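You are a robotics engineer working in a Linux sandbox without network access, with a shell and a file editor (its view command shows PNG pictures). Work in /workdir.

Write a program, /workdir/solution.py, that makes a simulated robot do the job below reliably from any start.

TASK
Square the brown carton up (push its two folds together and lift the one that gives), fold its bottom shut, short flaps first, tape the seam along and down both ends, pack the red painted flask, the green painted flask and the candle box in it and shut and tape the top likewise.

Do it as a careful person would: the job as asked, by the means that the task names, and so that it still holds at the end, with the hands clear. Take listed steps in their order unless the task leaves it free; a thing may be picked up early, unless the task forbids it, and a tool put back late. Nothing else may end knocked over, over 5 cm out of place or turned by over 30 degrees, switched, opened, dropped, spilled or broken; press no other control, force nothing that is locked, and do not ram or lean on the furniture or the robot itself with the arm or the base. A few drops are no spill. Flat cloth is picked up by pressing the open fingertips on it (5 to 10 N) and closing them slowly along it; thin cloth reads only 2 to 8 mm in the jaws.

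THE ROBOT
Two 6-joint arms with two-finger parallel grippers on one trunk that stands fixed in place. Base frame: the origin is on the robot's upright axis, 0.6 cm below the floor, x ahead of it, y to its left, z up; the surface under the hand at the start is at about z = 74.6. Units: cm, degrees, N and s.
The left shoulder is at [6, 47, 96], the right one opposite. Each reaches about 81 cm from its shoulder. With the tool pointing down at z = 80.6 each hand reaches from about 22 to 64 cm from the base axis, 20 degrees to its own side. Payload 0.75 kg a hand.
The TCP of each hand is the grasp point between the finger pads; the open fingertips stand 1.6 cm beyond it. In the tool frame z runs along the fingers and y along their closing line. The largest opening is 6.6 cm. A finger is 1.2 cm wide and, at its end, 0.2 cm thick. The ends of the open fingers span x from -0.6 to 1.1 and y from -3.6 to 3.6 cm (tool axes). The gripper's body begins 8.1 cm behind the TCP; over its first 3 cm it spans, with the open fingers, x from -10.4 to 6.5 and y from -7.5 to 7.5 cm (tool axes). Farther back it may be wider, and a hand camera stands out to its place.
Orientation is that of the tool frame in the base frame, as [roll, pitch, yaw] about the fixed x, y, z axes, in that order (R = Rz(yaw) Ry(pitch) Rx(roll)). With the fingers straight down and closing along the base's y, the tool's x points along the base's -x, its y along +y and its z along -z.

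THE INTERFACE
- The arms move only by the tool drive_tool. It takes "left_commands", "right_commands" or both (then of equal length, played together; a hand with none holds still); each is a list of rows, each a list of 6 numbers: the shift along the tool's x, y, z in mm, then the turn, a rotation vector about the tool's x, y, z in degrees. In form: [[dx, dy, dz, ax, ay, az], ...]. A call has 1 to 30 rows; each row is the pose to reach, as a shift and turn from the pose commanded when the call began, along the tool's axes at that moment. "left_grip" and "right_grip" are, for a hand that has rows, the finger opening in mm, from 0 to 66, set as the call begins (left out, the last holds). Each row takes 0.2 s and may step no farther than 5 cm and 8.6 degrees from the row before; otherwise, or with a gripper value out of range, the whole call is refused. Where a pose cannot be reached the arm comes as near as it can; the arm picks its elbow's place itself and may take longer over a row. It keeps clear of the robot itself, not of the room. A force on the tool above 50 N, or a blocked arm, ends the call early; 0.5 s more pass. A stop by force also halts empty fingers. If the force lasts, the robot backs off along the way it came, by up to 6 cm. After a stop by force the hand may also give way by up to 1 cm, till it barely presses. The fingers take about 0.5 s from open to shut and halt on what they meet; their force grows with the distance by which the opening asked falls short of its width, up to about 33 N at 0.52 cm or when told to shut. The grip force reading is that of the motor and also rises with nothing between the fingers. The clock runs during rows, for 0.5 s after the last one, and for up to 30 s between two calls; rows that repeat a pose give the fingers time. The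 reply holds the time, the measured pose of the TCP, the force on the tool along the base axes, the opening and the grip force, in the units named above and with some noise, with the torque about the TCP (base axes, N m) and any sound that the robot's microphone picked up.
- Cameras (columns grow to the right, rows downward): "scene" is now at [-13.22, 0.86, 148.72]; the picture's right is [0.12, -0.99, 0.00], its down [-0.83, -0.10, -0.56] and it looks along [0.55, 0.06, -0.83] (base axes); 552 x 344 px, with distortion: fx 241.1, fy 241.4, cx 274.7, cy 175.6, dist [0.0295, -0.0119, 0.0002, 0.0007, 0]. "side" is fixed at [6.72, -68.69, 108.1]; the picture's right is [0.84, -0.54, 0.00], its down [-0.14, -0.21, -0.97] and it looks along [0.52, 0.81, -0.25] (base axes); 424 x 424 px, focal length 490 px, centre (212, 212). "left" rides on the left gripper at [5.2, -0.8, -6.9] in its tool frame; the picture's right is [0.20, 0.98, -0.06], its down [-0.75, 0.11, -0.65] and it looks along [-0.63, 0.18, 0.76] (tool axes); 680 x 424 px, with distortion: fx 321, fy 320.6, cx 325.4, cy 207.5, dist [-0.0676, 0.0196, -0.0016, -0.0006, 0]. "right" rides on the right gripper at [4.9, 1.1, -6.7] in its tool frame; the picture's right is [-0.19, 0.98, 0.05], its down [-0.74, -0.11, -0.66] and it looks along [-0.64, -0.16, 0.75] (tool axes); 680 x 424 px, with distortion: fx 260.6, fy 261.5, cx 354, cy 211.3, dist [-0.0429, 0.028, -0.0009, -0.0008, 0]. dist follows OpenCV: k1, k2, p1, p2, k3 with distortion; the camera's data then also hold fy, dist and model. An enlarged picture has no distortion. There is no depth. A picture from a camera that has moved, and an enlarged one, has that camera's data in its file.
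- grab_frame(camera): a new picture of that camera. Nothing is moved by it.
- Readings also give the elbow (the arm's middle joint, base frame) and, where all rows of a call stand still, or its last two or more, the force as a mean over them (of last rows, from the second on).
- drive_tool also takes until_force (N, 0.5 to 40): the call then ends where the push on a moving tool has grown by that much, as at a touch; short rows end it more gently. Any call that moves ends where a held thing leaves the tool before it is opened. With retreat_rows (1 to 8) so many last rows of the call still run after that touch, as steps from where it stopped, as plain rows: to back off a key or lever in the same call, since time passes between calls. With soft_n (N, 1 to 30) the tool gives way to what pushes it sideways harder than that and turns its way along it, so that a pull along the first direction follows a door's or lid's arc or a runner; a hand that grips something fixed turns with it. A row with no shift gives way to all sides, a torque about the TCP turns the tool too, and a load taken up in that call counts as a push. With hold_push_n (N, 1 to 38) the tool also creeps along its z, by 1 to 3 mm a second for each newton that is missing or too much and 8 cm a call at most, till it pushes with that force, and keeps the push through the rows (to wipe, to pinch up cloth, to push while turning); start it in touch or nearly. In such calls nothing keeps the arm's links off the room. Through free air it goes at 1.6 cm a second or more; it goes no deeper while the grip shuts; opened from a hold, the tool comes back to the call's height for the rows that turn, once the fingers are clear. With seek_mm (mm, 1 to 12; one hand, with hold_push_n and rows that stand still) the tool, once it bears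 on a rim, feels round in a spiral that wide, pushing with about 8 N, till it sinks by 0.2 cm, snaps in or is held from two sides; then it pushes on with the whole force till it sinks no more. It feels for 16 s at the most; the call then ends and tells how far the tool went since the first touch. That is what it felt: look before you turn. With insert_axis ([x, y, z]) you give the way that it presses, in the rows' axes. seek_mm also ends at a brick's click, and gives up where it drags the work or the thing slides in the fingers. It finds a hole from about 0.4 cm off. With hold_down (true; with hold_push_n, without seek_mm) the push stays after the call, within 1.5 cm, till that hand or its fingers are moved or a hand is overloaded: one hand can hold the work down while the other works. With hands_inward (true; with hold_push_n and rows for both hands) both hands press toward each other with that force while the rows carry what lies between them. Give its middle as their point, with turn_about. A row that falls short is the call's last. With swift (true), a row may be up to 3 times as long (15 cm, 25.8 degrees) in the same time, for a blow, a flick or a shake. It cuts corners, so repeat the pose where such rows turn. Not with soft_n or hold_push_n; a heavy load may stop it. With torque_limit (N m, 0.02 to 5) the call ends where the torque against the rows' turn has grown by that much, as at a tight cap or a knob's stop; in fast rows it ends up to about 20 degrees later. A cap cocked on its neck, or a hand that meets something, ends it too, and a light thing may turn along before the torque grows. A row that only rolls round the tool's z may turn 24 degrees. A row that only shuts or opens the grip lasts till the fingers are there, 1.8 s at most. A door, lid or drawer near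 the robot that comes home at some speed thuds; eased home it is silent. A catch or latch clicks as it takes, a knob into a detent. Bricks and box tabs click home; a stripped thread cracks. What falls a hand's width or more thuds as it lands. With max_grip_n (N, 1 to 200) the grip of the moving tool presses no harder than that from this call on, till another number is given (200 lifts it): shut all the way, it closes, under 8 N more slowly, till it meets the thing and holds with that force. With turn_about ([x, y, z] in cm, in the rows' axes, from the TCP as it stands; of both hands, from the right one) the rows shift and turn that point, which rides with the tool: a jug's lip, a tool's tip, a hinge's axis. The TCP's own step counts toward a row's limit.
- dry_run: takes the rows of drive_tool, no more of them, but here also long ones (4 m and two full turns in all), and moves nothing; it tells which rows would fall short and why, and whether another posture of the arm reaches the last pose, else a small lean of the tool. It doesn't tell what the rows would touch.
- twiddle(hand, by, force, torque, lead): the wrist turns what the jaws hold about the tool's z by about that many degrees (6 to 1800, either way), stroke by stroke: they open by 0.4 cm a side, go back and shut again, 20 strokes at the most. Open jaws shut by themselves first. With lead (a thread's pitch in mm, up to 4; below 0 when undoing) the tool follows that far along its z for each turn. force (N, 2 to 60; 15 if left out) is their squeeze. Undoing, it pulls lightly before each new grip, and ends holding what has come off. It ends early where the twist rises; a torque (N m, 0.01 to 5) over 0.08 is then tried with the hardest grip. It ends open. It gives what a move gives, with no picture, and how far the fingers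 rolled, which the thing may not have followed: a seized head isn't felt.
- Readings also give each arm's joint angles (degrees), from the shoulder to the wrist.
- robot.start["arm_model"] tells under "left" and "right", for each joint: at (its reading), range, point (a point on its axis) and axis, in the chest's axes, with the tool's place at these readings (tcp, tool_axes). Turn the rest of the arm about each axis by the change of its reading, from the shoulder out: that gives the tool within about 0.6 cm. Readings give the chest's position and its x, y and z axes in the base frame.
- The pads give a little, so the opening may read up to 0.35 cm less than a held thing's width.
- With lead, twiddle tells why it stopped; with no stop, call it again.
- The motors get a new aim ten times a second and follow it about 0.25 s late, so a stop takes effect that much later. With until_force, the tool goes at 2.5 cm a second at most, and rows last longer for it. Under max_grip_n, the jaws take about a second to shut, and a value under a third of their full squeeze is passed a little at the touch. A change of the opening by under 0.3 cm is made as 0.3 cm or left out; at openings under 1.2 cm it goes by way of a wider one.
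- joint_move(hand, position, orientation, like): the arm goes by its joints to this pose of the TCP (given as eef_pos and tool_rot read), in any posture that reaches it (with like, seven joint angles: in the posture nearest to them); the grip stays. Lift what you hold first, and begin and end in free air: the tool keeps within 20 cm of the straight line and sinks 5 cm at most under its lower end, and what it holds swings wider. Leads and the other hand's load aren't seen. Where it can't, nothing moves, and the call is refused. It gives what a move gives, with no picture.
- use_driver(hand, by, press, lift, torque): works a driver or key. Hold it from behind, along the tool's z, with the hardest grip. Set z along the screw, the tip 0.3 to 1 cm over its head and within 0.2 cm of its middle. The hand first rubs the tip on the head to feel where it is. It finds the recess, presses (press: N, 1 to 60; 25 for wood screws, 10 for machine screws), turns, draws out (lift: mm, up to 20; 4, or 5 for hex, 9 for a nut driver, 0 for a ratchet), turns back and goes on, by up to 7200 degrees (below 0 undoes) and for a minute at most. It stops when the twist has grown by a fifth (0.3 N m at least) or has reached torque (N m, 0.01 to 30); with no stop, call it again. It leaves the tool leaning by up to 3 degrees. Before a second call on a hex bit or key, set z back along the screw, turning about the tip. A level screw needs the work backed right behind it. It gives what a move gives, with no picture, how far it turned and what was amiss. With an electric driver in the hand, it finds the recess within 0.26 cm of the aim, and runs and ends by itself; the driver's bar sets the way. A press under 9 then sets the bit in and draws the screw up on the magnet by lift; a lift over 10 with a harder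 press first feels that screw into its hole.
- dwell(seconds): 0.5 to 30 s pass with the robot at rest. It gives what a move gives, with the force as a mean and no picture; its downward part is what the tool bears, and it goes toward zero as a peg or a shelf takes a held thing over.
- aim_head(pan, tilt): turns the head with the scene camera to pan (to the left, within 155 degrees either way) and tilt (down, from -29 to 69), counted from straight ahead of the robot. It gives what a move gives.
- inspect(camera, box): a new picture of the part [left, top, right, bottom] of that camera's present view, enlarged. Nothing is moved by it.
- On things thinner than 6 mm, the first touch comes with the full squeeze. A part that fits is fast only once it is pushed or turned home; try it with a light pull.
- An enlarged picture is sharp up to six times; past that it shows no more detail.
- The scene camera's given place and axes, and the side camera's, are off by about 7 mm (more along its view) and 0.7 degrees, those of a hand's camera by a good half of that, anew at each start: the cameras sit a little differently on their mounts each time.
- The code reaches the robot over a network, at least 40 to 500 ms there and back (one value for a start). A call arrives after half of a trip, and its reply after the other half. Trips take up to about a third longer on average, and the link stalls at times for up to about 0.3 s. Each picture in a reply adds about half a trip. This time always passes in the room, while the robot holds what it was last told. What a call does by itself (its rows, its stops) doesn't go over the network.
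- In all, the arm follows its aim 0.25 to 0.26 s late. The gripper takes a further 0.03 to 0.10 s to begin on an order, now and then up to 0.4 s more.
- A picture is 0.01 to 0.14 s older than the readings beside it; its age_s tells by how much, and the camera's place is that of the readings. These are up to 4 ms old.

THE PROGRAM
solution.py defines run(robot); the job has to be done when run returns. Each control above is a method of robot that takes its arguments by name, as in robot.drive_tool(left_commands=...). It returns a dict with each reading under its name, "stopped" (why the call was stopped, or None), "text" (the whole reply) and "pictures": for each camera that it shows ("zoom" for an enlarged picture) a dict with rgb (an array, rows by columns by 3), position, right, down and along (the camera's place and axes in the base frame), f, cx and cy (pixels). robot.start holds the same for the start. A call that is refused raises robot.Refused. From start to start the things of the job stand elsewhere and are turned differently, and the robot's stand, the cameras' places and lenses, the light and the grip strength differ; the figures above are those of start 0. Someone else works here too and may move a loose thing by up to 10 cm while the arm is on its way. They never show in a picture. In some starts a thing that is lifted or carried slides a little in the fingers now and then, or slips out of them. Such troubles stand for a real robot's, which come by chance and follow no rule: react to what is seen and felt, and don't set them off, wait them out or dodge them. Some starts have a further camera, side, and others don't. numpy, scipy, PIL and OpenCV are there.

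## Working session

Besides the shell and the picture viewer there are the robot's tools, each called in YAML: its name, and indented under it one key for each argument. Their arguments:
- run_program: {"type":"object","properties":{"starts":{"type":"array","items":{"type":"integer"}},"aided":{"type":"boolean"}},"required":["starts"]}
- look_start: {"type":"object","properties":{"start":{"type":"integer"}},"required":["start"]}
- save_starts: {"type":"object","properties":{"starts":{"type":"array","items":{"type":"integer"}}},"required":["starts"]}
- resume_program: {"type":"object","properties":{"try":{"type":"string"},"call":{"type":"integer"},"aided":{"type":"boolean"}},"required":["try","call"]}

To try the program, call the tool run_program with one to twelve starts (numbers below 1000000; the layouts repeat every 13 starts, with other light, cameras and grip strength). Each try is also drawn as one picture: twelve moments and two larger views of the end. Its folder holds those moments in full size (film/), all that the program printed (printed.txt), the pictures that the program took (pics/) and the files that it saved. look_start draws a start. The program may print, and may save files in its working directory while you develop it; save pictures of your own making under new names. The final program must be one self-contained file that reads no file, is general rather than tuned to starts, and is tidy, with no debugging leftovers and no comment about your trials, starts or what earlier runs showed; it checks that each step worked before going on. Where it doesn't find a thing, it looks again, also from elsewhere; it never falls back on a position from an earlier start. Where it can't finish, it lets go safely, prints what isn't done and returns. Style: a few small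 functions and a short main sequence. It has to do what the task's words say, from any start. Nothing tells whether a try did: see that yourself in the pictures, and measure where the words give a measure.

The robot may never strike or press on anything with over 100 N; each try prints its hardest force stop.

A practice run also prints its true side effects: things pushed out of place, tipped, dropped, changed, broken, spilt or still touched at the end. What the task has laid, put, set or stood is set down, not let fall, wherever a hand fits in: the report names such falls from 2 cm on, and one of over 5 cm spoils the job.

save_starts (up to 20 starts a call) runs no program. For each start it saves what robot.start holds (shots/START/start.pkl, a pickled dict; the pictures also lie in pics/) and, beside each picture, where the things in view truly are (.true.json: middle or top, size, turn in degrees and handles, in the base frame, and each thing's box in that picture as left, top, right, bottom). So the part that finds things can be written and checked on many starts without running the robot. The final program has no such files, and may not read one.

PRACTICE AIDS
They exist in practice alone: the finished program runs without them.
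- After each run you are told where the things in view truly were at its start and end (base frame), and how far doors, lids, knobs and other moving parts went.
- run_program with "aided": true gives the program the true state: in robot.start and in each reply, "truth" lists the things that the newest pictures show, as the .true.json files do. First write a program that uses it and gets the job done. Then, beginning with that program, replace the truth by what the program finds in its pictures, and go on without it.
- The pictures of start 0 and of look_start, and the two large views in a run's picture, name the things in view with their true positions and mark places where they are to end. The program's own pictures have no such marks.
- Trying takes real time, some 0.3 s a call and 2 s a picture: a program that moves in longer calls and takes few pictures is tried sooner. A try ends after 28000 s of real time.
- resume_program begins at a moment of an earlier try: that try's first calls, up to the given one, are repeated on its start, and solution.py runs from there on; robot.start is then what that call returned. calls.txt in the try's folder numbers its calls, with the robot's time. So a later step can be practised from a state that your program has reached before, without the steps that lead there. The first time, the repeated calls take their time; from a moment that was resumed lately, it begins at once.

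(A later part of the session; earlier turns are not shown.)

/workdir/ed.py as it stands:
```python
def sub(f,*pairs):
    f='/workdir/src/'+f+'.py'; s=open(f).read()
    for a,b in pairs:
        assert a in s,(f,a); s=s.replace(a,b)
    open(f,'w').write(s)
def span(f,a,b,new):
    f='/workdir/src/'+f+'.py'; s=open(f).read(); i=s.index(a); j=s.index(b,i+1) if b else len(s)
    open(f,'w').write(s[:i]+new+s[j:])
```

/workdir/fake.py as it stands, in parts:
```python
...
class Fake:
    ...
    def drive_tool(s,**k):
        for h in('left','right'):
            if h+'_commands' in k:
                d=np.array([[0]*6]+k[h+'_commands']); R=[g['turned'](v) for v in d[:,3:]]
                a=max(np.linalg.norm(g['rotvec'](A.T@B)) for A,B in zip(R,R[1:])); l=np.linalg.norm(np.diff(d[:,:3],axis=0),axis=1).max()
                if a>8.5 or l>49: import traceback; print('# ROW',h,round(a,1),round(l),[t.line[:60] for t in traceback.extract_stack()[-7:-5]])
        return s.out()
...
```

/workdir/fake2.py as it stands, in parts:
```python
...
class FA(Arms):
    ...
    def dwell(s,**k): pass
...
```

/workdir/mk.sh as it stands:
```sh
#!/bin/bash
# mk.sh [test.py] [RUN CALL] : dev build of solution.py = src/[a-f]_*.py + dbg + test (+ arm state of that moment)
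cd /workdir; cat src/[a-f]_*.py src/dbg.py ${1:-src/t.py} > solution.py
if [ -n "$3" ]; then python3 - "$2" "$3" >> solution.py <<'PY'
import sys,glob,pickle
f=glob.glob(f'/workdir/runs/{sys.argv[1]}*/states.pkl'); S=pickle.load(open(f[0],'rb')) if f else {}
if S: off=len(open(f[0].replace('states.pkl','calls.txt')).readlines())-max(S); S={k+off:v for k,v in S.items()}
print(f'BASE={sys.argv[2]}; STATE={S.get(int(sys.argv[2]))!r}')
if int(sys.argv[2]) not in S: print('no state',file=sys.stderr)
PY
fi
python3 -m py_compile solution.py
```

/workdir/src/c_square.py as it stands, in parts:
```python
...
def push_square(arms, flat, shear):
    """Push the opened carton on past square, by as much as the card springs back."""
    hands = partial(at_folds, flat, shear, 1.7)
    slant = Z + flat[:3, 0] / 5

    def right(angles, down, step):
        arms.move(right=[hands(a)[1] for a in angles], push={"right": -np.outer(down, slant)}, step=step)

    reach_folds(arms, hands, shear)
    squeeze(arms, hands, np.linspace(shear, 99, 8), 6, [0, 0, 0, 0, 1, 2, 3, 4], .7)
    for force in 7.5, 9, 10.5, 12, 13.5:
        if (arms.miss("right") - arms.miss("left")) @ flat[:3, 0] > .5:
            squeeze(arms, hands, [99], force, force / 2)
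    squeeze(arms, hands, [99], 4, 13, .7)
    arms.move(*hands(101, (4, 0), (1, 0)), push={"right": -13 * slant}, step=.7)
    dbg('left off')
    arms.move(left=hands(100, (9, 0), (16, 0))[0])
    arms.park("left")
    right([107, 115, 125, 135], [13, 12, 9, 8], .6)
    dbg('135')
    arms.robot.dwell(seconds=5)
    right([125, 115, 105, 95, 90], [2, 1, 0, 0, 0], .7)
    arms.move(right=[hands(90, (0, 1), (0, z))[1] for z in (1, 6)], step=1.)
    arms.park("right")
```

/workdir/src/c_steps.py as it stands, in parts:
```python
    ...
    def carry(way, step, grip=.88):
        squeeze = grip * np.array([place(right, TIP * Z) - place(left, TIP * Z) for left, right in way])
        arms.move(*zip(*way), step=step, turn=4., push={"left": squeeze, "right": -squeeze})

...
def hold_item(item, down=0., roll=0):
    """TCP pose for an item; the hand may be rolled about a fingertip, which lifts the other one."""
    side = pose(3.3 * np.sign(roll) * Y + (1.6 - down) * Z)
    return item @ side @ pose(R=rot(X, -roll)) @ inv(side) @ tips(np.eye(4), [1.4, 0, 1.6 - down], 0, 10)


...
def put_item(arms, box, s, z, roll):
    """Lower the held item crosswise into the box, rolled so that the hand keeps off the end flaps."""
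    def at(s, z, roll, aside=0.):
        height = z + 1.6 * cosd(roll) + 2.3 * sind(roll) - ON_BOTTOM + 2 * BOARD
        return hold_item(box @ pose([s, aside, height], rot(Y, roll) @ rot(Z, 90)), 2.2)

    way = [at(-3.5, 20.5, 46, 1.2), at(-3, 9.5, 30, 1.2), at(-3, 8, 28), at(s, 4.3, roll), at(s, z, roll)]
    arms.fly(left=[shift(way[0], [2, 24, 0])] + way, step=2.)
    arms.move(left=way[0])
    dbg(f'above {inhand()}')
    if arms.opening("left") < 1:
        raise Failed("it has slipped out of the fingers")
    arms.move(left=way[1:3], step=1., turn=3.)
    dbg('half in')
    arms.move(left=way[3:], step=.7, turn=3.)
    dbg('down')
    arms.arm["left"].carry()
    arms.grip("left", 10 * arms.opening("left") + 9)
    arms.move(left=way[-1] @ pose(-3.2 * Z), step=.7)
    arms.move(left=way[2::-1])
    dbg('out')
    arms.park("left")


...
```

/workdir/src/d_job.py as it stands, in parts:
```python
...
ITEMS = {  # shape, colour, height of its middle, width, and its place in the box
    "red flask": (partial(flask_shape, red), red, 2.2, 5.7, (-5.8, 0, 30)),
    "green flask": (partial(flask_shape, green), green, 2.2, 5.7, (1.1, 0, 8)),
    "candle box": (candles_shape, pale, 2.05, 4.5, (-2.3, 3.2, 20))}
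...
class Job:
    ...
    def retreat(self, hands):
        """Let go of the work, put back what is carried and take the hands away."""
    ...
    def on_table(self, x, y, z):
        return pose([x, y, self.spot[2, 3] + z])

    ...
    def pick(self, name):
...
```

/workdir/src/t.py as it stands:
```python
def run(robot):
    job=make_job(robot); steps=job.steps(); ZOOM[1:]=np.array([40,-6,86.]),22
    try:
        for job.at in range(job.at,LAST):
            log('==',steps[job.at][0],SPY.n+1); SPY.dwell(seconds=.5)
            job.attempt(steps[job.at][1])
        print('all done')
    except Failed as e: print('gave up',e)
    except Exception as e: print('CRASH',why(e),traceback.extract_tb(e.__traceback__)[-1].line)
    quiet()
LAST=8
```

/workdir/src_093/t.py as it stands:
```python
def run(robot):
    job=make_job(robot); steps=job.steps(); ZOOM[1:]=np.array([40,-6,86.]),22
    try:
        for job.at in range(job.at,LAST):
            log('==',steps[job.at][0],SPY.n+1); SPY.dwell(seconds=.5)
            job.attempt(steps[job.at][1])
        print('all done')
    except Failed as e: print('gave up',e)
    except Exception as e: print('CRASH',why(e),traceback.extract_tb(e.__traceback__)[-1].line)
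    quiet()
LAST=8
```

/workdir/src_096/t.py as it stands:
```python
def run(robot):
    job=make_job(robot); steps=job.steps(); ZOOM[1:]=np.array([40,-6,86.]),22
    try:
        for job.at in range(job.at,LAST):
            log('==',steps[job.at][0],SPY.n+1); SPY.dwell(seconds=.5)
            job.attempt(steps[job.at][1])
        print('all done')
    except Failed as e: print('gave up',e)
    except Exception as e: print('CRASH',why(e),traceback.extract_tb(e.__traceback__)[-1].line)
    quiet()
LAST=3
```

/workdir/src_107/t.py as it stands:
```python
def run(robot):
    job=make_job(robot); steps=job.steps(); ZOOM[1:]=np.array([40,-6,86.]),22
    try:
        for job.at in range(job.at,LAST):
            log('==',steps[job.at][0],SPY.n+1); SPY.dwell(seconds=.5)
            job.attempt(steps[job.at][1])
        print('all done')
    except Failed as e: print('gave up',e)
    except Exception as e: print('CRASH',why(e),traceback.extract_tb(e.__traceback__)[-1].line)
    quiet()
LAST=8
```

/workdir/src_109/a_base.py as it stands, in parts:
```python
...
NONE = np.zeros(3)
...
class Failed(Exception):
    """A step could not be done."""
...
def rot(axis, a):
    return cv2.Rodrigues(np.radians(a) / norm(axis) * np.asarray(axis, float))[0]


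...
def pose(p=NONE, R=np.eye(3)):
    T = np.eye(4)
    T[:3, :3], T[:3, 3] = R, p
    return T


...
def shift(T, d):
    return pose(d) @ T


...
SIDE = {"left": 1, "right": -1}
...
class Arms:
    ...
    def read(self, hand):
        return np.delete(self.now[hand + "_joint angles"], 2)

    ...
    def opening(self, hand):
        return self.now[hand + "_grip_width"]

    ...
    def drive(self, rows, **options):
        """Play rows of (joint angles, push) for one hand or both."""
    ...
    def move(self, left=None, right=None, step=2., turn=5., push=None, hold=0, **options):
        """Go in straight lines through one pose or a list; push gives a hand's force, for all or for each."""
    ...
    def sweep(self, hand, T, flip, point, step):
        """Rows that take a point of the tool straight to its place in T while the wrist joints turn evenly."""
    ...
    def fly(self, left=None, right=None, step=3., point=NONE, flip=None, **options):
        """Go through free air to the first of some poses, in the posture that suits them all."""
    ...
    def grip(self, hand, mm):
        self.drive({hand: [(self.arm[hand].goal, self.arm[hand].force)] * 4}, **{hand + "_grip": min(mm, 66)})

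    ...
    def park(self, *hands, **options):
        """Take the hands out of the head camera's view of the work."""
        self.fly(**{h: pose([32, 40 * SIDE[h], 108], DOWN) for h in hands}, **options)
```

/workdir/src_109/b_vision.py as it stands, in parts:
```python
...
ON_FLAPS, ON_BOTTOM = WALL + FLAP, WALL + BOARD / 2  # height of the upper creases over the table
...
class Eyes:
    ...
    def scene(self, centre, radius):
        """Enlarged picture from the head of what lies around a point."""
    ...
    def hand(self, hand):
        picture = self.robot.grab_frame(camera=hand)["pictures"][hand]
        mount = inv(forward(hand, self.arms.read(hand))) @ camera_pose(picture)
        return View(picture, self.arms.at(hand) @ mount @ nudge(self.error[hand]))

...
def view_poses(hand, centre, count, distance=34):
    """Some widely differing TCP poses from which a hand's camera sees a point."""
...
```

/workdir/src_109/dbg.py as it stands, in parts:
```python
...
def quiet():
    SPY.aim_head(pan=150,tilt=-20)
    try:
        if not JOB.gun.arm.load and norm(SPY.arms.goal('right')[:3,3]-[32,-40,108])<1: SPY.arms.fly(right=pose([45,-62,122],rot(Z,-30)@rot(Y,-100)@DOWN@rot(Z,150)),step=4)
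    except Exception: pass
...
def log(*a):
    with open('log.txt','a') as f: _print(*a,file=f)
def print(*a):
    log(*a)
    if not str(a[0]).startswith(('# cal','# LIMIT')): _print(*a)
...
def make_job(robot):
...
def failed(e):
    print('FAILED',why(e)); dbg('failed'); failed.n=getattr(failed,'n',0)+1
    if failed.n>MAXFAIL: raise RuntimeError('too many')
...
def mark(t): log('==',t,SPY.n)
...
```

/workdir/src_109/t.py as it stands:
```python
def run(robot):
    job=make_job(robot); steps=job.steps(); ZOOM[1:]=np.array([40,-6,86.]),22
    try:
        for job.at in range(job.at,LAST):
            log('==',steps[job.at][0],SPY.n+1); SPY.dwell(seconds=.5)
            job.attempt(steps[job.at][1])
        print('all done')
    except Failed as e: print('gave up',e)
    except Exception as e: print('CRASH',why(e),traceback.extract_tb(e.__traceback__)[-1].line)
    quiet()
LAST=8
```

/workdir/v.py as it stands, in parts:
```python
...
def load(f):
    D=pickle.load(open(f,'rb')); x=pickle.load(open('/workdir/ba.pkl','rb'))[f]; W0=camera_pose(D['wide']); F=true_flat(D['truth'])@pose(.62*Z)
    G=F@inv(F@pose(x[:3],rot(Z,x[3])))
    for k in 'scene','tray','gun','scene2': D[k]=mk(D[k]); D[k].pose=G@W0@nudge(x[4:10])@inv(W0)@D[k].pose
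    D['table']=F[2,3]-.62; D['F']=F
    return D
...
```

run_program:
  starts: [114,109,24,26]
  aided: true

```text
start 114: the program ran to its end; ended at 292 s after 126 calls; force stops 0; side effects: none; picture: runs/116_start114/film.png
truly, at the start (base frame, cm): brown carton middle [41.9, -7.1, 73.8], turned -88.0 degrees; red painted flask middle [36.4, 18.4, 75.8], turned 90.0 degrees; brown carton inside top [38.0, -7.3, 81.5], turned -88.0 degrees; green painted flask middle [45.3, 17.8, 75.8], turned -101.0 degrees; candle box middle [54.1, 17.4, 75.6], turned 82.0 degrees; order tray middle [45.1, 18.8, 74.5], turned -93.0 degrees; brown carton left bottom flap middle [33.9, -4.9, 74.5], turned to 0.0 degrees (shut 90.0, open 0.0); brown carton front bottom flap middle [33.6, -7.4, 73.8], turned to 0.0 degrees (shut 90.0, open 0.0); brown carton back bottom flap middle [34.1, -22.4, 74.7], turned to 0.0 degrees (shut 90.0, open 0.0); brown carton left wall middle [41.9, -4.6, 74.5], turned to 2.0 degrees (shut 90.0, open 0.0); brown carton back wall middle [42.5, -22.1, 74.7], turned to 178.0 degrees (shut 90.0, open 0.0); brown carton right bottom flap middle [34.6, -24.9, 74.1], turned to -0.0 degrees (shut 90.0, open 0.0); brown carton right wall middle [42.6, -24.6, 74.1], turned to 2.0 degrees (shut 90.0, open 0.0); brown carton left top flap middle [49.8, -4.3, 74.5], turned to 0.0 degrees (shut 90.0, open 0.0); brown carton front top flap middle [50.3, -6.8, 73.8], turned to 0.0 degrees (shut 90.0, open 0.0); brown carton back top flap middle [50.9, -21.8, 74.7], turned to 0.0 degrees (shut 90.0, open 0.0)
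truly, at the end (base frame, cm): brown carton middle [45.1, 0.9, 85.8], turned 144.0 degrees; red painted flask middle [36.4, 18.4, 75.8], turned 90.0 degrees; brown carton inside top [40.6, -5.3, 89.8], turned 144.0 degrees; green painted flask middle [45.3, 17.8, 75.8], turned -101.0 degrees; candle box middle [54.1, 17.4, 75.6], turned 82.0 degrees; brown carton right bottom flap middle [32.3, 0.7, 93.8], turned to -0.0 degrees (shut 90.0, open 0.0); order tray middle [45.1, 18.8, 74.5], turned -93.0 degrees; brown carton front bottom flap middle [45.1, 0.9, 94.2], turned to 0.4 degrees (shut 90.0, open 0.0)
truly, parts that move: brown carton left bottom flap turns from 90 (shut) to 0 (open) degrees: 0 at the start, 0 to 0.4 on the way, 0.4 at the end; brown carton front bottom flap turns from 90 (shut) to 0 (open) degrees: 0 at the start, 0 to 0.4 on the way, 0.4 at the end; brown carton back bottom flap turns from 90 (shut) to 0 (open) degrees: 0 at the start, -10 to 0.6 on the way, -0.2 at the end; brown carton left wall turns from 90 (shut) to 0 (open) degrees: 2 at the start, 2 to 135 on the way, 89.3 at the end; brown carton back wall turns from 90 (shut) to 0 (open) degrees: 178 at the start, 45 to 178 on the way, 90.7 at the end; brown carton right bottom flap turns from 90 (shut) to 0 (open) degrees: -0 at the start, -0 to -0 on the way, -0 at the end; brown carton right wall turns from 90 (shut) to 0 (open) degrees: 2 at the start, 2 to 135 on the way, 89.3 at the end; brown carton left top flap turns from 90 (shut) to 0 (open) degrees: 0 at the start, 0 to 0 on the way, 0 at the end
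all done

start 109: the program ran to its end; ended at 297 s after 125 calls; force stops 0; side effects: none; picture: runs/116_start109/film.png
truly, at the start (base frame, cm): brown carton middle [47.4, 0.3, 75.0], turned -85.0 degrees; red painted flask middle [43.1, 28.6, 76.9], turned 75.0 degrees; brown carton inside top [43.5, 0.0, 82.7], turned -85.0 degrees; green painted flask middle [51.6, 26.0, 76.9], turned 78.0 degrees; candle box middle [60.5, 27.0, 76.8], turned -13.0 degrees; brown carton back bottom flap middle [40.5, -15.4, 75.9], turned to 0.0 degrees (shut 90.0, open 0.0); brown carton right bottom flap middle [41.1, -17.8, 75.3], turned to -0.0 degrees (shut 90.0, open 0.0); brown carton front bottom flap middle [39.1, -0.4, 75.0], turned to 0.0 degrees (shut 90.0, open 0.0); brown carton left bottom flap middle [39.2, 2.1, 75.7], turned to 0.0 degrees (shut 90.0, open 0.0); brown carton back wall middle [48.8, -14.6, 75.9], turned to 178.0 degrees (shut 90.0, open 0.0); order tray middle [52.5, 26.0, 75.7], turned -92.0 degrees; brown carton right wall middle [49.1, -17.1, 75.3], turned to 2.0 degrees (shut 90.0, open 0.0); brown carton left wall middle [47.2, 2.8, 75.7], turned to 2.0 degrees (shut 90.0, open 0.0); brown carton back top flap middle [57.2, -13.8, 75.9], turned to 0.0 degrees (shut 90.0, open 0.0); brown carton left top flap middle [55.1, 3.6, 75.7], turned to 0.0 degrees (shut 90.0, open 0.0); brown carton front top flap middle [55.8, 1.1, 75.0], turned to 0.0 degrees (shut 90.0, open 0.0)
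truly, at the end (base frame, cm): brown carton middle [45.5, 2.3, 87.0], turned 146.0 degrees; red painted flask middle [43.1, 28.6, 76.9], turned 75.0 degrees; brown carton inside top [41.2, -4.1, 90.9], turned 146.0 degrees; green painted flask middle [51.6, 26.0, 76.9], turned 78.0 degrees; candle box middle [60.5, 27.0, 76.8], turned -13.0 degrees; brown carton right bottom flap middle [32.7, 1.6, 95.0], turned to -0.1 degrees (shut 90.0, open 0.0); order tray middle [52.5, 26.0, 75.7], turned -92.0 degrees; brown carton front bottom flap middle [45.5, 2.2, 95.4], turned to 0.4 degrees (shut 90.0, open 0.0); brown carton right wall middle [32.7, 1.6, 87.0], turned to 89.6 degrees (shut 90.0, open 0.0)
truly, parts that move: brown carton back bottom flap turns from 90 (shut) to 0 (open) degrees: 0 at the start, -10.5 to 0.6 on the way, 0.3 at the end; brown carton right bottom flap turns from 90 (shut) to 0 (open) degrees: -0 at the start, -0.1 to -0 on the way, -0.1 at the end; brown carton front bottom flap turns from 90 (shut) to 0 (open) degrees: 0 at the start, 0 to 0.4 on the way, 0.4 at the end; brown carton left bottom flap turns from 90 (shut) to 0 (open) degrees: 0 at the start, 0 to 0.4 on the way, 0.3 at the end; brown carton back wall turns from 90 (shut) to 0 (open) degrees: 178 at the start, 45 to 178 on the way, 90.4 at the end; brown carton right wall turns from 90 (shut) to 0 (open) degrees: 2 at the start, 2 to 135 on the way, 89.6 at the end; brown carton left wall turns from 90 (shut) to 0 (open) degrees: 2 at the start, 2 to 135 on the way, 89.6 at the end; brown carton back top flap turns from 90 (shut) to 0 (open) degrees: 0 at the start, 0 to 0 on the way, -0 at the end
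all done

start 24: the program ran to its end; ended at 318 s after 138 calls; force stops 0; side effects: none; picture: runs/116_start24/film.png
truly, at the start (base frame, cm): brown carton middle [39.8, -2.1, 74.1], turned -57.0 degrees; red painted flask middle [42.8, 31.7, 76.0], turned 88.0 degrees; brown carton inside top [36.4, -4.2, 81.7], turned -57.0 degrees; green painted flask middle [34.8, 27.9, 76.0], turned 94.0 degrees; candle box middle [49.9, 33.0, 76.0], turned 89.0 degrees; brown carton left bottom flap middle [31.7, -4.3, 74.7], turned to 0.0 degrees (shut 90.0, open 0.0); brown carton left wall middle [38.4, 0.0, 74.7], turned to 2.0 degrees (shut 90.0, open 0.0); order tray middle [42.7, 29.9, 74.7], turned -87.0 degrees; brown carton front bottom flap middle [32.7, -6.6, 74.1], turned to 0.0 degrees (shut 90.0, open 0.0); brown carton left top flap middle [45.1, 4.3, 74.7], turned to 0.0 degrees (shut 90.0, open 0.0); brown carton front top flap middle [46.8, 2.4, 74.1], turned to 0.0 degrees (shut 90.0, open 0.0); brown carton back wall middle [47.8, -14.7, 75.0], turned to 178.0 degrees (shut 90.0, open 0.0); brown carton back bottom flap middle [40.8, -19.2, 75.0], turned to 0.0 degrees (shut 90.0, open 0.0); brown carton right bottom flap middle [42.4, -21.2, 74.3], turned to -0.0 degrees (shut 90.0, open 0.0); brown carton back top flap middle [54.9, -10.2, 75.0], turned to 0.0 degrees (shut 90.0, open 0.0); checked cloth middle [56.2, 57.1, 75.9], its own corners [[62.9, 57.8, 77.0], [62.9, 50.2, 74.0], [63.2, 52.2, 76.8], [50.5, 67.2, 74.0]], 22% lying open
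truly, at the end (base frame, cm): brown carton middle [45.2, 1.4, 86.0], turned 146.0 degrees; red painted flask middle [42.8, 31.7, 76.0], turned 88.0 degrees; brown carton inside top [40.9, -5.0, 90.0], turned 146.0 degrees; green painted flask middle [34.8, 27.9, 76.0], turned 94.0 degrees; candle box middle [49.9, 33.0, 76.0], turned 89.0 degrees; order tray middle [42.7, 29.9, 74.7], turned -87.0 degrees; brown carton right bottom flap middle [32.4, 0.8, 94.0], turned to 0.0 degrees (shut 90.0, open 0.0); brown carton front bottom flap middle [45.2, 1.4, 94.4], turned to 0.2 degrees (shut 90.0, open 0.0); checked cloth middle [56.2, 57.1, 75.9], its own corners [[62.9, 57.8, 77.0], [62.9, 50.2, 74.0], [63.2, 52.2, 76.8], [50.5, 67.2, 74.0]], 22% lying open
truly, parts that move: brown carton left bottom flap turns from 90 (shut) to 0 (open) degrees: 0 at the start, 0 to 0.4 on the way, 0.3 at the end; brown carton left wall turns from 90 (shut) to 0 (open) degrees: 2 at the start, 2 to 135 on the way, 89.6 at the end; brown carton front bottom flap turns from 90 (shut) to 0 (open) degrees: 0 at the start, 0 to 0.2 on the way, 0.2 at the end; brown carton left top flap turns from 90 (shut) to 0 (open) degrees: 0 at the start, 0 to 0 on the way, 0 at the end; brown carton front top flap turns from 90 (shut) to 0 (open) degrees: 0 at the start, 0 to 2.1 on the way, 1.3 at the end; brown carton back wall turns from 90 (shut) to 0 (open) degrees: 178 at the start, 45 to 178 on the way, 90.4 at the end; brown carton back bottom flap turns from 90 (shut) to 0 (open) degrees: 0 at the start, -10.3 to 0.6 on the way, 0.4 at the end; brown carton right bottom flap turns from 90 (shut) to 0 (open) degrees: -0 at the start, -0.1 to -0 on the way, 0 at the end
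all done

start 26: the program ran to its end; ended at 298 s after 126 calls; force stops 0; side effects: none; picture: runs/116_start26/film.png
truly, at the start (base frame, cm): brown carton middle [48.3, -3.1, 74.8], turned -82.0 degrees; red painted flask middle [40.6, 32.4, 76.7], turned 63.0 degrees; brown carton inside top [44.4, -3.6, 82.4], turned -82.0 degrees; green painted flask middle [48.3, 29.0, 76.7], turned 78.0 degrees; candle box middle [54.5, 25.6, 76.5], turned 77.0 degrees; order tray middle [47.8, 27.6, 75.4], turned -113.0 degrees; brown carton left bottom flap middle [40.1, -1.6, 75.4], turned to 0.0 degrees (shut 90.0, open 0.0); brown carton front bottom flap middle [40.0, -4.2, 74.8], turned to 0.0 degrees (shut 90.0, open 0.0); brown carton back bottom flap middle [42.0, -19.0, 75.7], turned to 0.0 degrees (shut 90.0, open 0.0); brown carton left wall middle [48.0, -0.6, 75.4], turned to 2.0 degrees (shut 90.0, open 0.0); brown carton right bottom flap middle [42.8, -21.5, 75.0], turned to -0.0 degrees (shut 90.0, open 0.0); brown carton back wall middle [50.3, -17.9, 75.7], turned to 178.0 degrees (shut 90.0, open 0.0); brown carton left top flap middle [55.9, 0.5, 75.4], turned to 0.0 degrees (shut 90.0, open 0.0); brown carton front top flap middle [56.6, -1.9, 74.8], turned to 0.0 degrees (shut 90.0, open 0.0); brown carton back top flap middle [58.6, -16.8, 75.7], turned to 0.0 degrees (shut 90.0, open 0.0)
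truly, at the end (base frame, cm): brown carton middle [46.3, 1.1, 86.7], turned 146.0 degrees; red painted flask middle [40.6, 32.4, 76.7], turned 63.0 degrees; brown carton inside top [42.0, -5.2, 90.7], turned 146.0 degrees; green painted flask middle [48.3, 29.0, 76.7], turned 78.0 degrees; candle box middle [54.5, 25.6, 76.5], turned 77.0 degrees; order tray middle [47.8, 27.6, 75.4], turned -113.0 degrees; brown carton right bottom flap middle [33.5, 0.5, 94.7], turned to -0.0 degrees (shut 90.0, open 0.0); brown carton front bottom flap middle [46.3, 1.1, 95.1], turned to 0.3 degrees (shut 90.0, open 0.0); brown carton right wall middle [33.5, 0.5, 86.7], turned to 89.4 degrees (shut 90.0, open 0.0)
truly, parts that move: brown carton left bottom flap turns from 90 (shut) to 0 (open) degrees: 0 at the start, 0 to 0.4 on the way, 0.4 at the end; brown carton front bottom flap turns from 90 (shut) to 0 (open) degrees: 0 at the start, 0 to 0.3 on the way, 0.3 at the end; brown carton back bottom flap turns from 90 (shut) to 0 (open) degrees: 0 at the start, -8.9 to 0.5 on the way, 0.3 at the end; brown carton left wall turns from 90 (shut) to 0 (open) degrees: 2 at the start, 2 to 135 on the way, 89.4 at the end; brown carton right bottom flap turns from 90 (shut) to 0 (open) degrees: -0 at the start, -0 to -0 on the way, -0 at the end; brown carton back wall turns from 90 (shut) to 0 (open) degrees: 178 at the start, 45 to 178 on the way, 90.6 at the end; brown carton left top flap turns from 90 (shut) to 0 (open) degrees: 0 at the start, 0 to 0 on the way, 0 at the end; brown carton front top flap turns from 90 (shut) to 0 (open) degrees: 0 at the start, 0 to 3.1 on the way, 1.3 at the end
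all done
```

```bash
cd /workdir && for d in runs/116*; do echo $d; sed -n '/^sq 70/,$p' $d/log.txt | grep -v -E "^sq (40|28)" | sed 's/ b[-0-9,]*//; s/ t[-0-9,]*//' | cut -c1-90; done
```

```text
runs/116_start109
sq 70 6 [83] C 43.3,-3.6,75.3 -95.0 1 W72 l0.1,0.2,0.5 r-0.4,0.8,0.1 
# carton [91] 42.7,-11.1,75.6 -95 (23.30) s0.99
sq 99 6 [97] C 42.4,-11.8,75.0 -95.0 0 W108 l-1.0,-1.0,-0.1 r-0.6,0.7,-0.5 
sq 99 4 [99] C 42.4,-11.9,75.0 -95.0 0 W109 l-1.0,-1.1,-0.1 r-0.6,0.8,-0.7 
left off [101] C 42.4,-12.0,75.0 -95.0 0 W110 l-0.1,-0.1,-0.1 r-0.7,0.6,-0.7 
135 [105] C 43.4,-10.9,75.0 -95.0 0 W135 l-0.2,0.0,0.1 r0.3,-0.1,0.4 
# carton [111] 42.2,-18.8,75.6 -95 (92.04) s0.73
stood [119] C 45.5,2.2,87.0 146.0 90 W90 r-0.0,0.0,0.0 
all done
runs/116_start114
sq 70 6 [84] C 42.6,-7.0,74.1 -107.0 1 W72 l-0.2,-0.4,0.4 r-0.2,0.6,0.1 
# carton [92] 41.6,-13.2,74.1 -105 (22.32) s0.98
sq 99 6 [98] C 40.8,-12.9,73.9 -108.0 1 W108 l-1.0,-1.1,0.1 r-0.4,0.6,-0.3 
sq 99 4 [100] C 40.7,-13.0,73.8 -108.0 0 l-0.9,-1.2,0.2 r-0.4,0.6,-0.6 
left off [102] W110 l-0.3,0.1,-0.3 r-0.4,0.5,-0.6 
135 [106] C 41.7,-11.8,73.8 -107.0 0 W135 l-0.1,0.1,0.2 r0.2,0.1,0.4 
# carton [112] 40.0,-18.3,74.1 -107 (93.04) s0.75
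stood [120] C 45.2,0.9,85.8 144.0 90 W89 l-0.2,0.1,0.2 r-0.1,0.1,0.2 
all done
runs/116_start24
sq 70 6 [96] C 39.0,1.0,74.5 -92.0 0 W68 l0.2,0.5,0.4 r-0.3,0.7,0.1 
# carton [104] 39.5,-6.0,74.6 -91 (20.84) s0.95
sq 99 6 [110] C 38.3,-12.1,74.1 -92.0 0 W106 l-0.8,-0.8,0.2 r-0.4,0.8,-0.2 
sq 99 4 [112] C 38.3,-12.2,74.1 -92.0 0 W108 l-0.8,-0.9,0.2 r-0.5,0.9,-0.5 
left off [114] W109 l-0.1,0.0,-0.2 r-0.5,0.7,-0.5 
135 [118] C 39.0,-11.4,74.1 -91.0 0 W135 l-0.1,0.1,0.3 r0.3,0.0,0.4 
# carton [124] 39.2,-18.6,74.6 -91 (92.83) s0.67
stood [132] C 45.2,1.4,86.1 146.0 90 W90 r0.1,-0.0,0.0 
all done
runs/116_start26
sq 70 6 [84] C 42.6,0.0,75.2 -90.0 0 W68 l0.2,0.4,0.4 r-0.3,0.9,0.1 
# carton [92] 42.5,-7.2,75.3 -90 (20.90) s0.97
sq 99 6 [98] C 42.4,-11.9,74.8 -90.0 0 W105 l-0.8,-0.8,0.1 r-0.5,0.8,-0.3 
sq 99 4 [100] C 42.4,-12.0,74.8 -90.0 0 W107 l-0.6,-0.9,0.2 r-0.6,1.0,-0.7 
left off [102] W108 l-0.0,-0.0,-0.2 r-0.5,0.7,-0.6 
135 [106] C 43.0,-11.7,74.8 -90.0 0 W135 l-0.0,0.1,0.4 r0.2,-0.2,0.1 
# carton [112] 42.4,-18.7,75.3 -90 (91.38) s0.79
stood [120] C 46.3,1.1,86.9 146.0 90 W89 r-0.0,-0.0,-0.1 
all done
```

```bash
cd /workdir && python3 - <<'EOF'
exec(open('/workdir/ed.py').read())
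sub('c_square',('for force in 7.5, 9, 10.5, 12, 13.5:','for force in 8, 10, 12:'))
sub('c_steps',('''    if arms.opening("left") < 1:
        raise Failed("it has slipped out of the fingers")
''',''))
EOF
sed -n '288,306p' runs/109_start117/calls.txt | tr '\n' ';'; cat > solution.py <<'EOF'
import numpy as np
from scipy.spatial.transform import Rotation
def run(robot):
    def show(s):
        r = robot.grab_frame(camera='left')
        R=Rotation.from_euler('xyz',s['left_tool_rot'],degrees=True).as_matrix()
        print(s['time_s'],s['left_grip_width'],s['left_grip_force'], s['left_eef_pos'], s['stopped'], [(t['centre'],(R.T@(np.array(t['centre'])-s['left_eef_pos'])).round(1).tolist(), t.get('yaw'), t.get('tilt')) for t in r['truth'] if 'green' in t['name']])
    show(robot.start)
    for k in range(4):
        show(robot.drive_tool(left_commands=[[0, 0, -z*(-1)**k, 0, 0, 0] for z in (10, 20, 30, 40, 50)]))
    robot.aim_head(pan=150, tilt=-20)
EOF
```

```text
288 768.7 s drive_tool;289 769.1 s inspect;290 771.6 s drive_tool;291 773.1 s drive_tool;292 777.1 s drive_tool;293 778.9 s drive_tool;294 780.8 s drive_tool;295 782.2 s drive_tool;296 784.0 s drive_tool;297 786.4 s drive_tool;298 789.3 s drive_tool;299 790.3 s joint_move;300 791.3 s joint_move;301 792.9 s drive_tool;302 798.0 s drive_tool;303 803.2 s drive_tool;304 808.7 s drive_tool;305 810.5 s drive_tool;306 810.8 s inspect;
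```

resume_program:
  try: "109_start117"
  call: 297
  aided: true

```text
start 117: the program ran to its end; ended at 800 s after 10 calls; force stops 0; side effects: gift green is still touched; picture: runs/117_start117/film.png
truly, at the start (base frame, cm): brown carton middle [48.3, -3.1, 74.8], turned -82.0 degrees; red painted flask middle [40.6, 32.4, 76.7], turned 63.0 degrees; brown carton inside top [44.4, -3.6, 82.4], turned -82.0 degrees; green painted flask middle [48.3, 29.0, 76.7], turned 78.0 degrees; candle box middle [54.5, 25.6, 76.5], turned 77.0 degrees; order tray middle [47.8, 27.6, 75.4], turned -113.0 degrees; brown carton left bottom flap middle [40.1, -1.6, 75.4], turned to 0.0 degrees (shut 90.0, open 0.0); brown carton front bottom flap middle [40.0, -4.2, 74.8], turned to 0.0 degrees (shut 90.0, open 0.0); brown carton back bottom flap middle [42.0, -19.0, 75.7], turned to 0.0 degrees (shut 90.0, open 0.0); brown carton left wall middle [48.0, -0.6, 75.4], turned to 2.0 degrees (shut 90.0, open 0.0); brown carton right bottom flap middle [42.8, -21.5, 75.0], turned to -0.0 degrees (shut 90.0, open 0.0); brown carton back wall middle [50.3, -17.9, 75.7], turned to 178.0 degrees (shut 90.0, open 0.0); brown carton right wall middle [50.7, -20.4, 75.0], turned to 2.0 degrees (shut 90.0, open 0.0); brown carton left top flap middle [55.9, 0.5, 75.4], turned to 0.0 degrees (shut 90.0, open 0.0); brown carton front top flap middle [56.6, -1.9, 74.8], turned to 0.0 degrees (shut 90.0, open 0.0)
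truly, at the end (base frame, cm): brown carton middle [46.2, 3.0, 79.3], turned -34.0 degrees; red painted flask middle [46.9, -7.0, 76.9], turned 57.0 degrees; brown carton inside top [41.9, -3.3, 75.4], turned -34.0 degrees; green painted flask middle [47.2, 29.3, 83.5], turned 81.0 degrees; candle box middle [54.5, 25.4, 76.5], turned 77.0 degrees; order tray middle [47.6, 27.4, 75.4], turned -113.0 degrees; brown carton front top flap middle [46.2, 3.0, 87.7], turned to -0.7 degrees (shut 90.0, open 0.0); brown carton left top flap middle [33.4, 2.4, 87.3], turned to -0.0 degrees (shut 90.0, open 0.0); brown carton left wall middle [33.4, 2.4, 79.3], turned to 90.2 degrees (shut 90.0, open 0.0); brown carton front bottom flap middle [44.1, -0.1, 74.8], turned to 90.1 degrees (shut 90.0, open 0.0); brown carton left bottom flap middle [36.6, 0.3, 75.2], turned to 89.8 degrees (shut 90.0, open 0.0); checked cloth middle [65.1, 53.6, 76.6], its own corners [[71.8, 53.9, 77.7], [71.3, 46.3, 74.7], [71.7, 48.3, 77.5], [60.0, 64.0, 74.7]], 22% lying open; brown carton back top flap middle [35.8, -12.1, 86.3], turned to -51.3 degrees (shut 90.0, open 0.0); brown carton right bottom flap middle [47.1, -6.9, 75.2], turned to 89.8 degrees (shut 90.0, open 0.0); brown carton back bottom flap middle [39.6, -6.5, 74.8], turned to 90.1 degrees (shut 90.0, open 0.0); brown carton right top flap middle [50.3, -9.1, 87.3], turned to 0.0 degrees (shut 90.0, open 0.0)
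truly, parts that move: brown carton left bottom flap turns from 90 (shut) to 0 (open) degrees: 0 at the start, 0 to 95.9 on the way, 89.8 at the end; brown carton front bottom flap turns from 90 (shut) to 0 (open) degrees: 0 at the start, -2.1 to 90.4 on the way, 90.1 at the end; brown carton back bottom flap turns from 90 (shut) to 0 (open) degrees: 0 at the start, -2.1 to 90.3 on the way, 90.1 at the end; brown carton left wall turns from 90 (shut) to 0 (open) degrees: 2 at the start, 2 to 135 on the way, 90.2 at the end; brown carton right bottom flap turns from 90 (shut) to 0 (open) degrees: -0 at the start, -0 to 108.1 on the way, 89.8 at the end; brown carton back wall turns from 90 (shut) to 0 (open) degrees: 178 at the start, 45 to 178 on the way, 89.8 at the end; brown carton right wall turns from 90 (shut) to 0 (open) degrees: 2 at the start, 2 to 135 on the way, 90.2 at the end; brown carton left top flap turns from 90 (shut) to 0 (open) degrees: 0 at the start, 0 to 0 on the way, -0 at the end
786.4 6.14 28.9 [46.52, 28.12, 83.08] None [([46.6, 29.4, 81.9], [1.5, -0.2, 0.9], 81.0, 0)]
788.8 6.14 29.1 [46.35, 28.95, 88.04] None [([46.4, 30.3, 86.9], [1.5, -0.2, 0.9], 81.0, 0)]
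791.1 6.14 28.8 [47.27, 27.98, 84.92] None [([47.4, 29.3, 83.7], [1.5, -0.2, 0.9], 81.0, 2)]
793.4 6.14 28.4 [46.25, 28.75, 88.04] None [([46.3, 30.1, 86.8], [1.5, -0.2, 1.0], 81.0, 0)]
795.8 6.14 29.4 [47.2, 27.99, 84.87] None [([47.2, 29.3, 83.6], [1.5, -0.3, 1.0], 81.0, 2)]
```

```bash
cd /workdir && grep -E "flask \[|^lifted|^above|# grip|# first" runs/113_start117/log.txt | cut -c1-100; python3 - <<'EOF'
import glob,re,pickle
for f in sorted(glob.glob('/workdir/runs/113_start117/v03*.pkl'))[:1]:
    print({k:v['size'] for k,v in pickle.load(open(f,'rb'))['truth'].items() if 'flask' in k})
for f in sorted(glob.glob('/workdir/runs/09[5-9]*/log.txt')+glob.glob('/workdir/runs/1*/log.txt')):
    sz={};out=[]
    for l in open(f):
        m=re.match(r'== pack the (\w+)',l)
        if m: cur=m[1]
        m=re.match(r'# (\w+) flask .*\((.*)\)',l)
        if m: sz[m[1]]=float(m[2])
        m=re.match(r'lifted (\S+) in (\S+) tilt (\d+)',l)
        if m and cur in sz: out.append(f'{float(m[1])/(1+sz[cur]):.2f} {m[2]} t{m[3]}')
        m=re.match(r'above in (\S+)',l)
        if m and cur in sz and out: out[-1]+=' > '+m[1]
    if out: print(f.split('/')[3],' | '.join(out))
EOF
```

```text
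# red flask [271] 39.9,32.7,76.8 62 (0.09) s0.46
# green flask [273] 47.7,29.3,76.8 78 (0.10) s0.50
# first grip 6.14
# grip 6.03
lifted 6.03 in 1.1,0.8,1.0 tilt 0 low 5.7 [288] C 46.4,2.8,79.3 -34.0 90 t0,0,-1,-52 l0.1,0.1,0.1 r-
above in 1.1,0.3,1.6 tilt 47 low 20.3 [293] l0.1,-0.1,0.4 
# green flask [313] 47.7,29.2,76.8 78 (0.10) s0.54
# green flask [325] 46.1,29.5,76.8 76 (0.10) s0.52
# first grip 5.74
# grip 5.8
lifted 5.8 in 1.6,-0.9,0.8 tilt 1 low 5.6 [340] l0.0,0.1,-0.1 r-0.1,-0.2,0.1 
above in 1.4,0.5,1.4 tilt 47 low 20.9 [346] l-0.1,0.0,0.3 
# first grip 4.45
# grip 4.45
lifted 4.45 in 0.9,0.9,0.5 tilt 1 low 6.0 [379] l0.1,0.1,-0.1 r-0.1,-0.1,0.1 
above in 1.4,0.5,1.0 tilt 47 low 22.0 [384] l-0.1,-0.0,0.6 
{'red painted flask': [13.4, 6.2, 3.2], 'green painted flask': [13.4, 6.2, 3.2]}
100_start106 5.65 1.5,-0.5,0.4 t0 > 1.5,-0.2,0.0 | 5.69 0.8,0.2,0.8 t0 > 1.6,-0.1,0.3
100_start109 5.67 1.5,-0.6,1.0 t1 > 1.9,-0.3,1.2
107_start106 5.65 1.4,-0.5,0.5 t0 > 1.5,-0.3,0.1 | 5.69 0.8,0.3,0.7 t0 > 1.7,-0.2,0.4
107_start109 5.67 1.9,-0.6,1.0 t1 > 2.0,-0.2,1.3 | 5.60 1.6,-0.3,0.6 t0 > 1.7,-0.0,0.7
107_start20 5.40 2.1,-0.1,0.9 t1 > 1.1,-0.3,0.9 | 5.69 1.7,0.2,0.6 t0 > 0.7,-0.0,0.7
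107_start22 5.58 0.7,0.0,0.5 t0 > 0.7,-0.1,0.4 | 5.64 1.6,-0.1,0.6 t1 > 1.0,-0.0,0.7
107_start24 5.35 2.0,0.1,0.5 t1 > 1.0,-0.3,0.7 | 5.30 1.7,0.1,1.0 t1 > 0.9,-0.2,1.1
107_start26 5.54 1.2,0.7,1.0 t1 > 1.1,0.4,1.5 | 5.60 1.0,0.9,0.7 t1 > 1.2,0.3,1.2
108_start109 5.60 1.6,-0.4,0.6 t0 > 1.7,-0.1,0.8
113_start114 5.41 1.9,-0.4,0.5 t0 > 0.4,0.2,0.8 | 5.47 1.0,0.8,0.4 t1 > 0.7,0.2,0.6
113_start115 5.45 2.0,0.1,0.5 t0 > 1.0,-0.5,0.7 | 5.61 1.2,-0.3,0.9 t0 > 0.8,-0.1,1.0
113_start116 5.63 1.7,-0.0,0.5 t0 > 2.0,-0.0,0.7 | 5.54 2.0,0.1,0.4 t0 > 2.0,0.2,0.2
113_start117 5.53 1.1,0.8,1.0 t0 > 1.1,0.3,1.6 | 5.27 1.6,-0.9,0.8 t1 > 1.4,0.5,1.4
```

```bash
cd /workdir && grep "^==" runs/113_start11[457]/log.txt | grep -E "pack|pick" | sed 's/runs.113_start//; s/.log.txt:==//' | tr '\n' ';'; cat >> src/dbg.py <<'EOF'
def survey_item(job,name):
    SPY.grab_frame(camera='scene'); t=[v for k,v in SPY.truth.items() if k.startswith(name[:3]) and 'gun' not in k][0]; c=np.array(t['centre']); V={}
    V['wide']=job.eyes.scene(job.on_table(46,24,2.2)[:3,3],18); V['near']=job.eyes.scene(c,8)
    job.arms.fly(left=view_poses('left',c+0*Z,1)); V['hand']=job.eyes.hand('left'); job.arms.park('left')
    pickle.dump(dict(V={k:dict(vars(v),rgb=np.float16(v.rgb)) for k,v in V.items()},t=t,name=name,table=job.spot[2,3]),open(f'i{SPY.n:04d}.pkl','wb')); log('item',name,t['centre'],t['yaw'],t['tilt'])
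EOF
cat > src/t3.py <<'EOF'
def run(robot):
    _print(robot.start['stopped'],robot.start['left_eef_pos'],robot.start['left_tool_rot'],robot.start['left_grip_width'])
    job=make_job(robot); job.retreat(SIDE)
    survey_item(job,'green flask'); _print(SPY.truth['green painted flask'])
    quiet()
EOF
./mk.sh src/t3.py 113_start117 308
```

```text
114 pack the red flask 331;114 pick 347;114 pack the green flask 388;114 pick 390;114 pack the candle box 428;114 pick 430;115 pack the red flask 264;115 pick 280;115 pack the green flask 337;115 pick 339;115 pack the candle box 377;115 pick 379;117 pack the red flask 250;117 pick 266;117 pack the green flask 306;117 pick 308;117 pack the candle box 359;117 pick 361;
```

resume_program:
  try: "109_start117"
  call: 298
  aided: true

```text
start 117: the program ran to its end; ended at 832 s after 19 calls; force stops 0; side effects: none; picture: runs/118_start117/film.png
truly, at the start (base frame, cm): brown carton middle [48.3, -3.1, 74.8], turned -82.0 degrees; red painted flask middle [40.6, 32.4, 76.7], turned 63.0 degrees; brown carton inside top [44.4, -3.6, 82.4], turned -82.0 degrees; green painted flask middle [48.3, 29.0, 76.7], turned 78.0 degrees; candle box middle [54.5, 25.6, 76.5], turned 77.0 degrees; order tray middle [47.8, 27.6, 75.4], turned -113.0 degrees; brown carton left bottom flap middle [40.1, -1.6, 75.4], turned to 0.0 degrees (shut 90.0, open 0.0); brown carton front bottom flap middle [40.0, -4.2, 74.8], turned to 0.0 degrees (shut 90.0, open 0.0); brown carton back bottom flap middle [42.0, -19.0, 75.7], turned to 0.0 degrees (shut 90.0, open 0.0); brown carton left wall middle [48.0, -0.6, 75.4], turned to 2.0 degrees (shut 90.0, open 0.0); brown carton right bottom flap middle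 [42.8, -21.5, 75.0], turned to -0.0 degrees (shut 90.0, open 0.0); brown carton back wall middle [50.3, -17.9, 75.7], turned to 178.0 degrees (shut 90.0, open 0.0); brown carton right wall middle [50.7, -20.4, 75.0], turned to 2.0 degrees (shut 90.0, open 0.0); brown carton left top flap middle [55.9, 0.5, 75.4], turned to 0.0 degrees (shut 90.0, open 0.0); brown carton front top flap middle [56.6, -1.9, 74.8], turned to 0.0 degrees (shut 90.0, open 0.0)
truly, at the end (base frame, cm): brown carton middle [46.2, 3.0, 79.3], turned -34.0 degrees; red painted flask middle [46.9, -7.0, 76.9], turned 57.0 degrees; green painted flask middle [50.2, 17.1, 77.8], turned 68.0 degrees; candle box middle [55.1, 25.3, 76.5], turned 78.0 degrees; order tray middle [48.1, 27.2, 75.4], turned -112.0 degrees; brown carton left top flap middle [33.4, 2.4, 87.3], turned to -0.0 degrees (shut 90.0, open 0.0); brown carton front top flap middle [46.2, 3.0, 87.7], turned to -0.7 degrees (shut 90.0, open 0.0)
truly, parts that move: brown carton left bottom flap turns from 90 (shut) to 0 (open) degrees: 0 at the start, 0 to 89.8 on the way, 89.8 at the end; brown carton front bottom flap turns from 90 (shut) to 0 (open) degrees: 0 at the start, 0 to 90.1 on the way, 90.1 at the end; brown carton back bottom flap turns from 90 (shut) to 0 (open) degrees: 0 at the start, 0 to 90.1 on the way, 90.1 at the end; brown carton left wall turns from 90 (shut) to 0 (open) degrees: 2 at the start, 2 to 90.2 on the way, 90.2 at the end; brown carton right bottom flap turns from 90 (shut) to 0 (open) degrees: -0 at the start, -0 to 89.8 on the way, 89.8 at the end; brown carton back wall turns from 90 (shut) to 0 (open) degrees: 178 at the start, 89.8 to 178 on the way, 89.8 at the end; brown carton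 right wall turns from 90 (shut) to 0 (open) degrees: 2 at the start, 2 to 90.2 on the way, 90.2 at the end; brown carton left top flap turns from 90 (shut) to 0 (open) degrees: 0 at the start, 0 to 0 on the way, -0 at the end
stopped in row 8 (left hand): the held thing left the tool; the commanded pose is now the measured one [45.61, 20.11, 96.32] [140.8, 11.2, 55.9] 0.0
{'name': 'green painted flask', 'centre': [50.2, 17.1, 77.8], 'size': [13.4, 6.2, 3.2], 'yaw': 68.0, 'tilt': 14, 'foot_top_z': [74.6, 81.0]}
```

```bash
cd /workdir && cat > src/t4.py <<'EOF'
def drop(job,k):
    a=job.arms; box=job.box
    T=shift(hold_item(box@pose([-3.5,1.2,20.5+2.77-ON_BOTTOM+.72],rot(Y,46)@rot(Z,90)),2.2),[2,24,0])
    rows=a.sweep('left',T,False,NONE,2.); a.drive({'left':rows[:max(1,int(min(k,1)*len(rows)))]})
    if k>1: a.move(left=shift(T,(k-1)*np.array([-2,-24,0])))
    a.arm['left'].carry(); a.grip('left',66); a.park('left')
def run(robot):
    job=make_job(robot)
    for name,k in zip(ITEMS,KS):
        try:
            job.pick(name); drop(job,k); survey_item(job,name)
        except Failed as e: failed(e); job.retreat(SIDE); survey_item(job,name)
    mark('end'); SPY.dwell(seconds=.5); quiet()
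KS=.9,1.12,.5
EOF
./mk.sh src/t4.py 113_start115 280
```

```text
(no output)
```

resume_program:
  try: "113_start115"
  call: 280
  aided: true

```text
start 115: the program ran to its end; ended at 862 s after 108 calls; force stops 0; side effects: gift green was dropped, not set down; gift red was dropped, not set down; picture: runs/119_start115/film.png
truly, at the start (base frame, cm): brown carton middle [39.8, -2.1, 74.1], turned -57.0 degrees; red painted flask middle [42.8, 31.7, 76.0], turned 88.0 degrees; brown carton inside top [36.4, -4.2, 81.7], turned -57.0 degrees; green painted flask middle [34.8, 27.8, 76.0], turned 94.0 degrees; candle box middle [49.9, 33.0, 76.0], turned 89.0 degrees; order tray middle [42.7, 29.9, 74.7], turned -87.0 degrees; brown carton left bottom flap middle [31.7, -4.3, 74.7], turned to 0.0 degrees (shut 90.0, open 0.0); checked cloth middle [56.2, 57.1, 75.9], its own corners [[63.0, 57.8, 77.0], [62.9, 50.2, 74.0], [63.2, 52.2, 76.8], [50.5, 67.2, 74.0]], 22% lying open; brown carton front bottom flap middle [32.7, -6.6, 74.1], turned to 0.0 degrees (shut 90.0, open 0.0); brown carton left wall middle [38.4, 0.0, 74.7], turned to 2.0 degrees (shut 90.0, open 0.0); brown carton left top flap middle [45.1, 4.3, 74.7], turned to 0.0 degrees (shut 90.0, open 0.0); brown carton back bottom flap middle [40.7, -19.3, 75.0], turned to 0.0 degrees (shut 90.0, open 0.0); brown carton front top flap middle [46.8, 2.4, 74.1], turned to 0.0 degrees (shut 90.0, open 0.0); brown carton back wall middle [47.8, -14.8, 75.0], turned to 178.0 degrees (shut 90.0, open 0.0); brown carton right bottom flap middle [42.4, -21.2, 74.3], turned to -0.0 degrees (shut 90.0, open 0.0); brown carton back top flap middle [54.9, -10.2, 75.0], turned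 to 0.0 degrees (shut 90.0, open 0.0)
truly, at the end (base frame, cm): brown carton middle [45.1, 3.2, 78.6], turned -34.0 degrees; red painted flask middle [50.6, 22.5, 76.6], turned -14.0 degrees; green painted flask middle [51.0, 16.0, 76.7], turned 28.0 degrees; candle box middle [58.6, 26.5, 76.3], turned 102.0 degrees; order tray middle [42.3, 29.2, 74.7], turned -89.0 degrees; brown carton left top flap middle [32.5, 2.4, 86.6], turned to -0.0 degrees (shut 90.0, open 0.0); checked cloth middle [56.2, 57.1, 75.9], its own corners [[63.0, 57.8, 77.0], [62.9, 50.2, 74.0], [63.2, 52.2, 76.8], [50.5, 67.2, 74.0]], 22% lying open; brown carton front top flap middle [45.1, 3.2, 87.0], turned to -0.1 degrees (shut 90.0, open 0.0)
truly, parts that move: brown carton left bottom flap turns from 90 (shut) to 0 (open) degrees: 0 at the start, 0 to 94.7 on the way, 89.9 at the end; brown carton front bottom flap turns from 90 (shut) to 0 (open) degrees: 0 at the start, -0.9 to 90.5 on the way, 90.2 at the end; brown carton left wall turns from 90 (shut) to 0 (open) degrees: 2 at the start, 2 to 135 on the way, 87.8 at the end; brown carton left top flap turns from 90 (shut) to 0 (open) degrees: 0 at the start, 0 to 0 on the way, -0 at the end; brown carton back bottom flap turns from 90 (shut) to 0 (open) degrees: 0 at the start, -10 to 90.3 on the way, 90.2 at the end; brown carton front top flap turns from 90 (shut) to 0 (open) degrees: 0 at the start, -3.1 to 2.6 on the way, -0.1 at the end; brown carton back wall turns from 90 (shut) to 0 (open) degrees: 178 at the start, 45 to 178 on the way, 92.2 at the end; brown carton right bottom flap turns from 90 (shut) to 0 (open) degrees: -0 at the start, -0.1 to 109.8 on the way, 89.9 at the end
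```

```bash
cd /workdir && sed -i 's/^KS=.*/KS=.6,1.,1.2/' src/t4.py && ./mk.sh src/t4.py 113_start117 266
```

```text
(no output)
```

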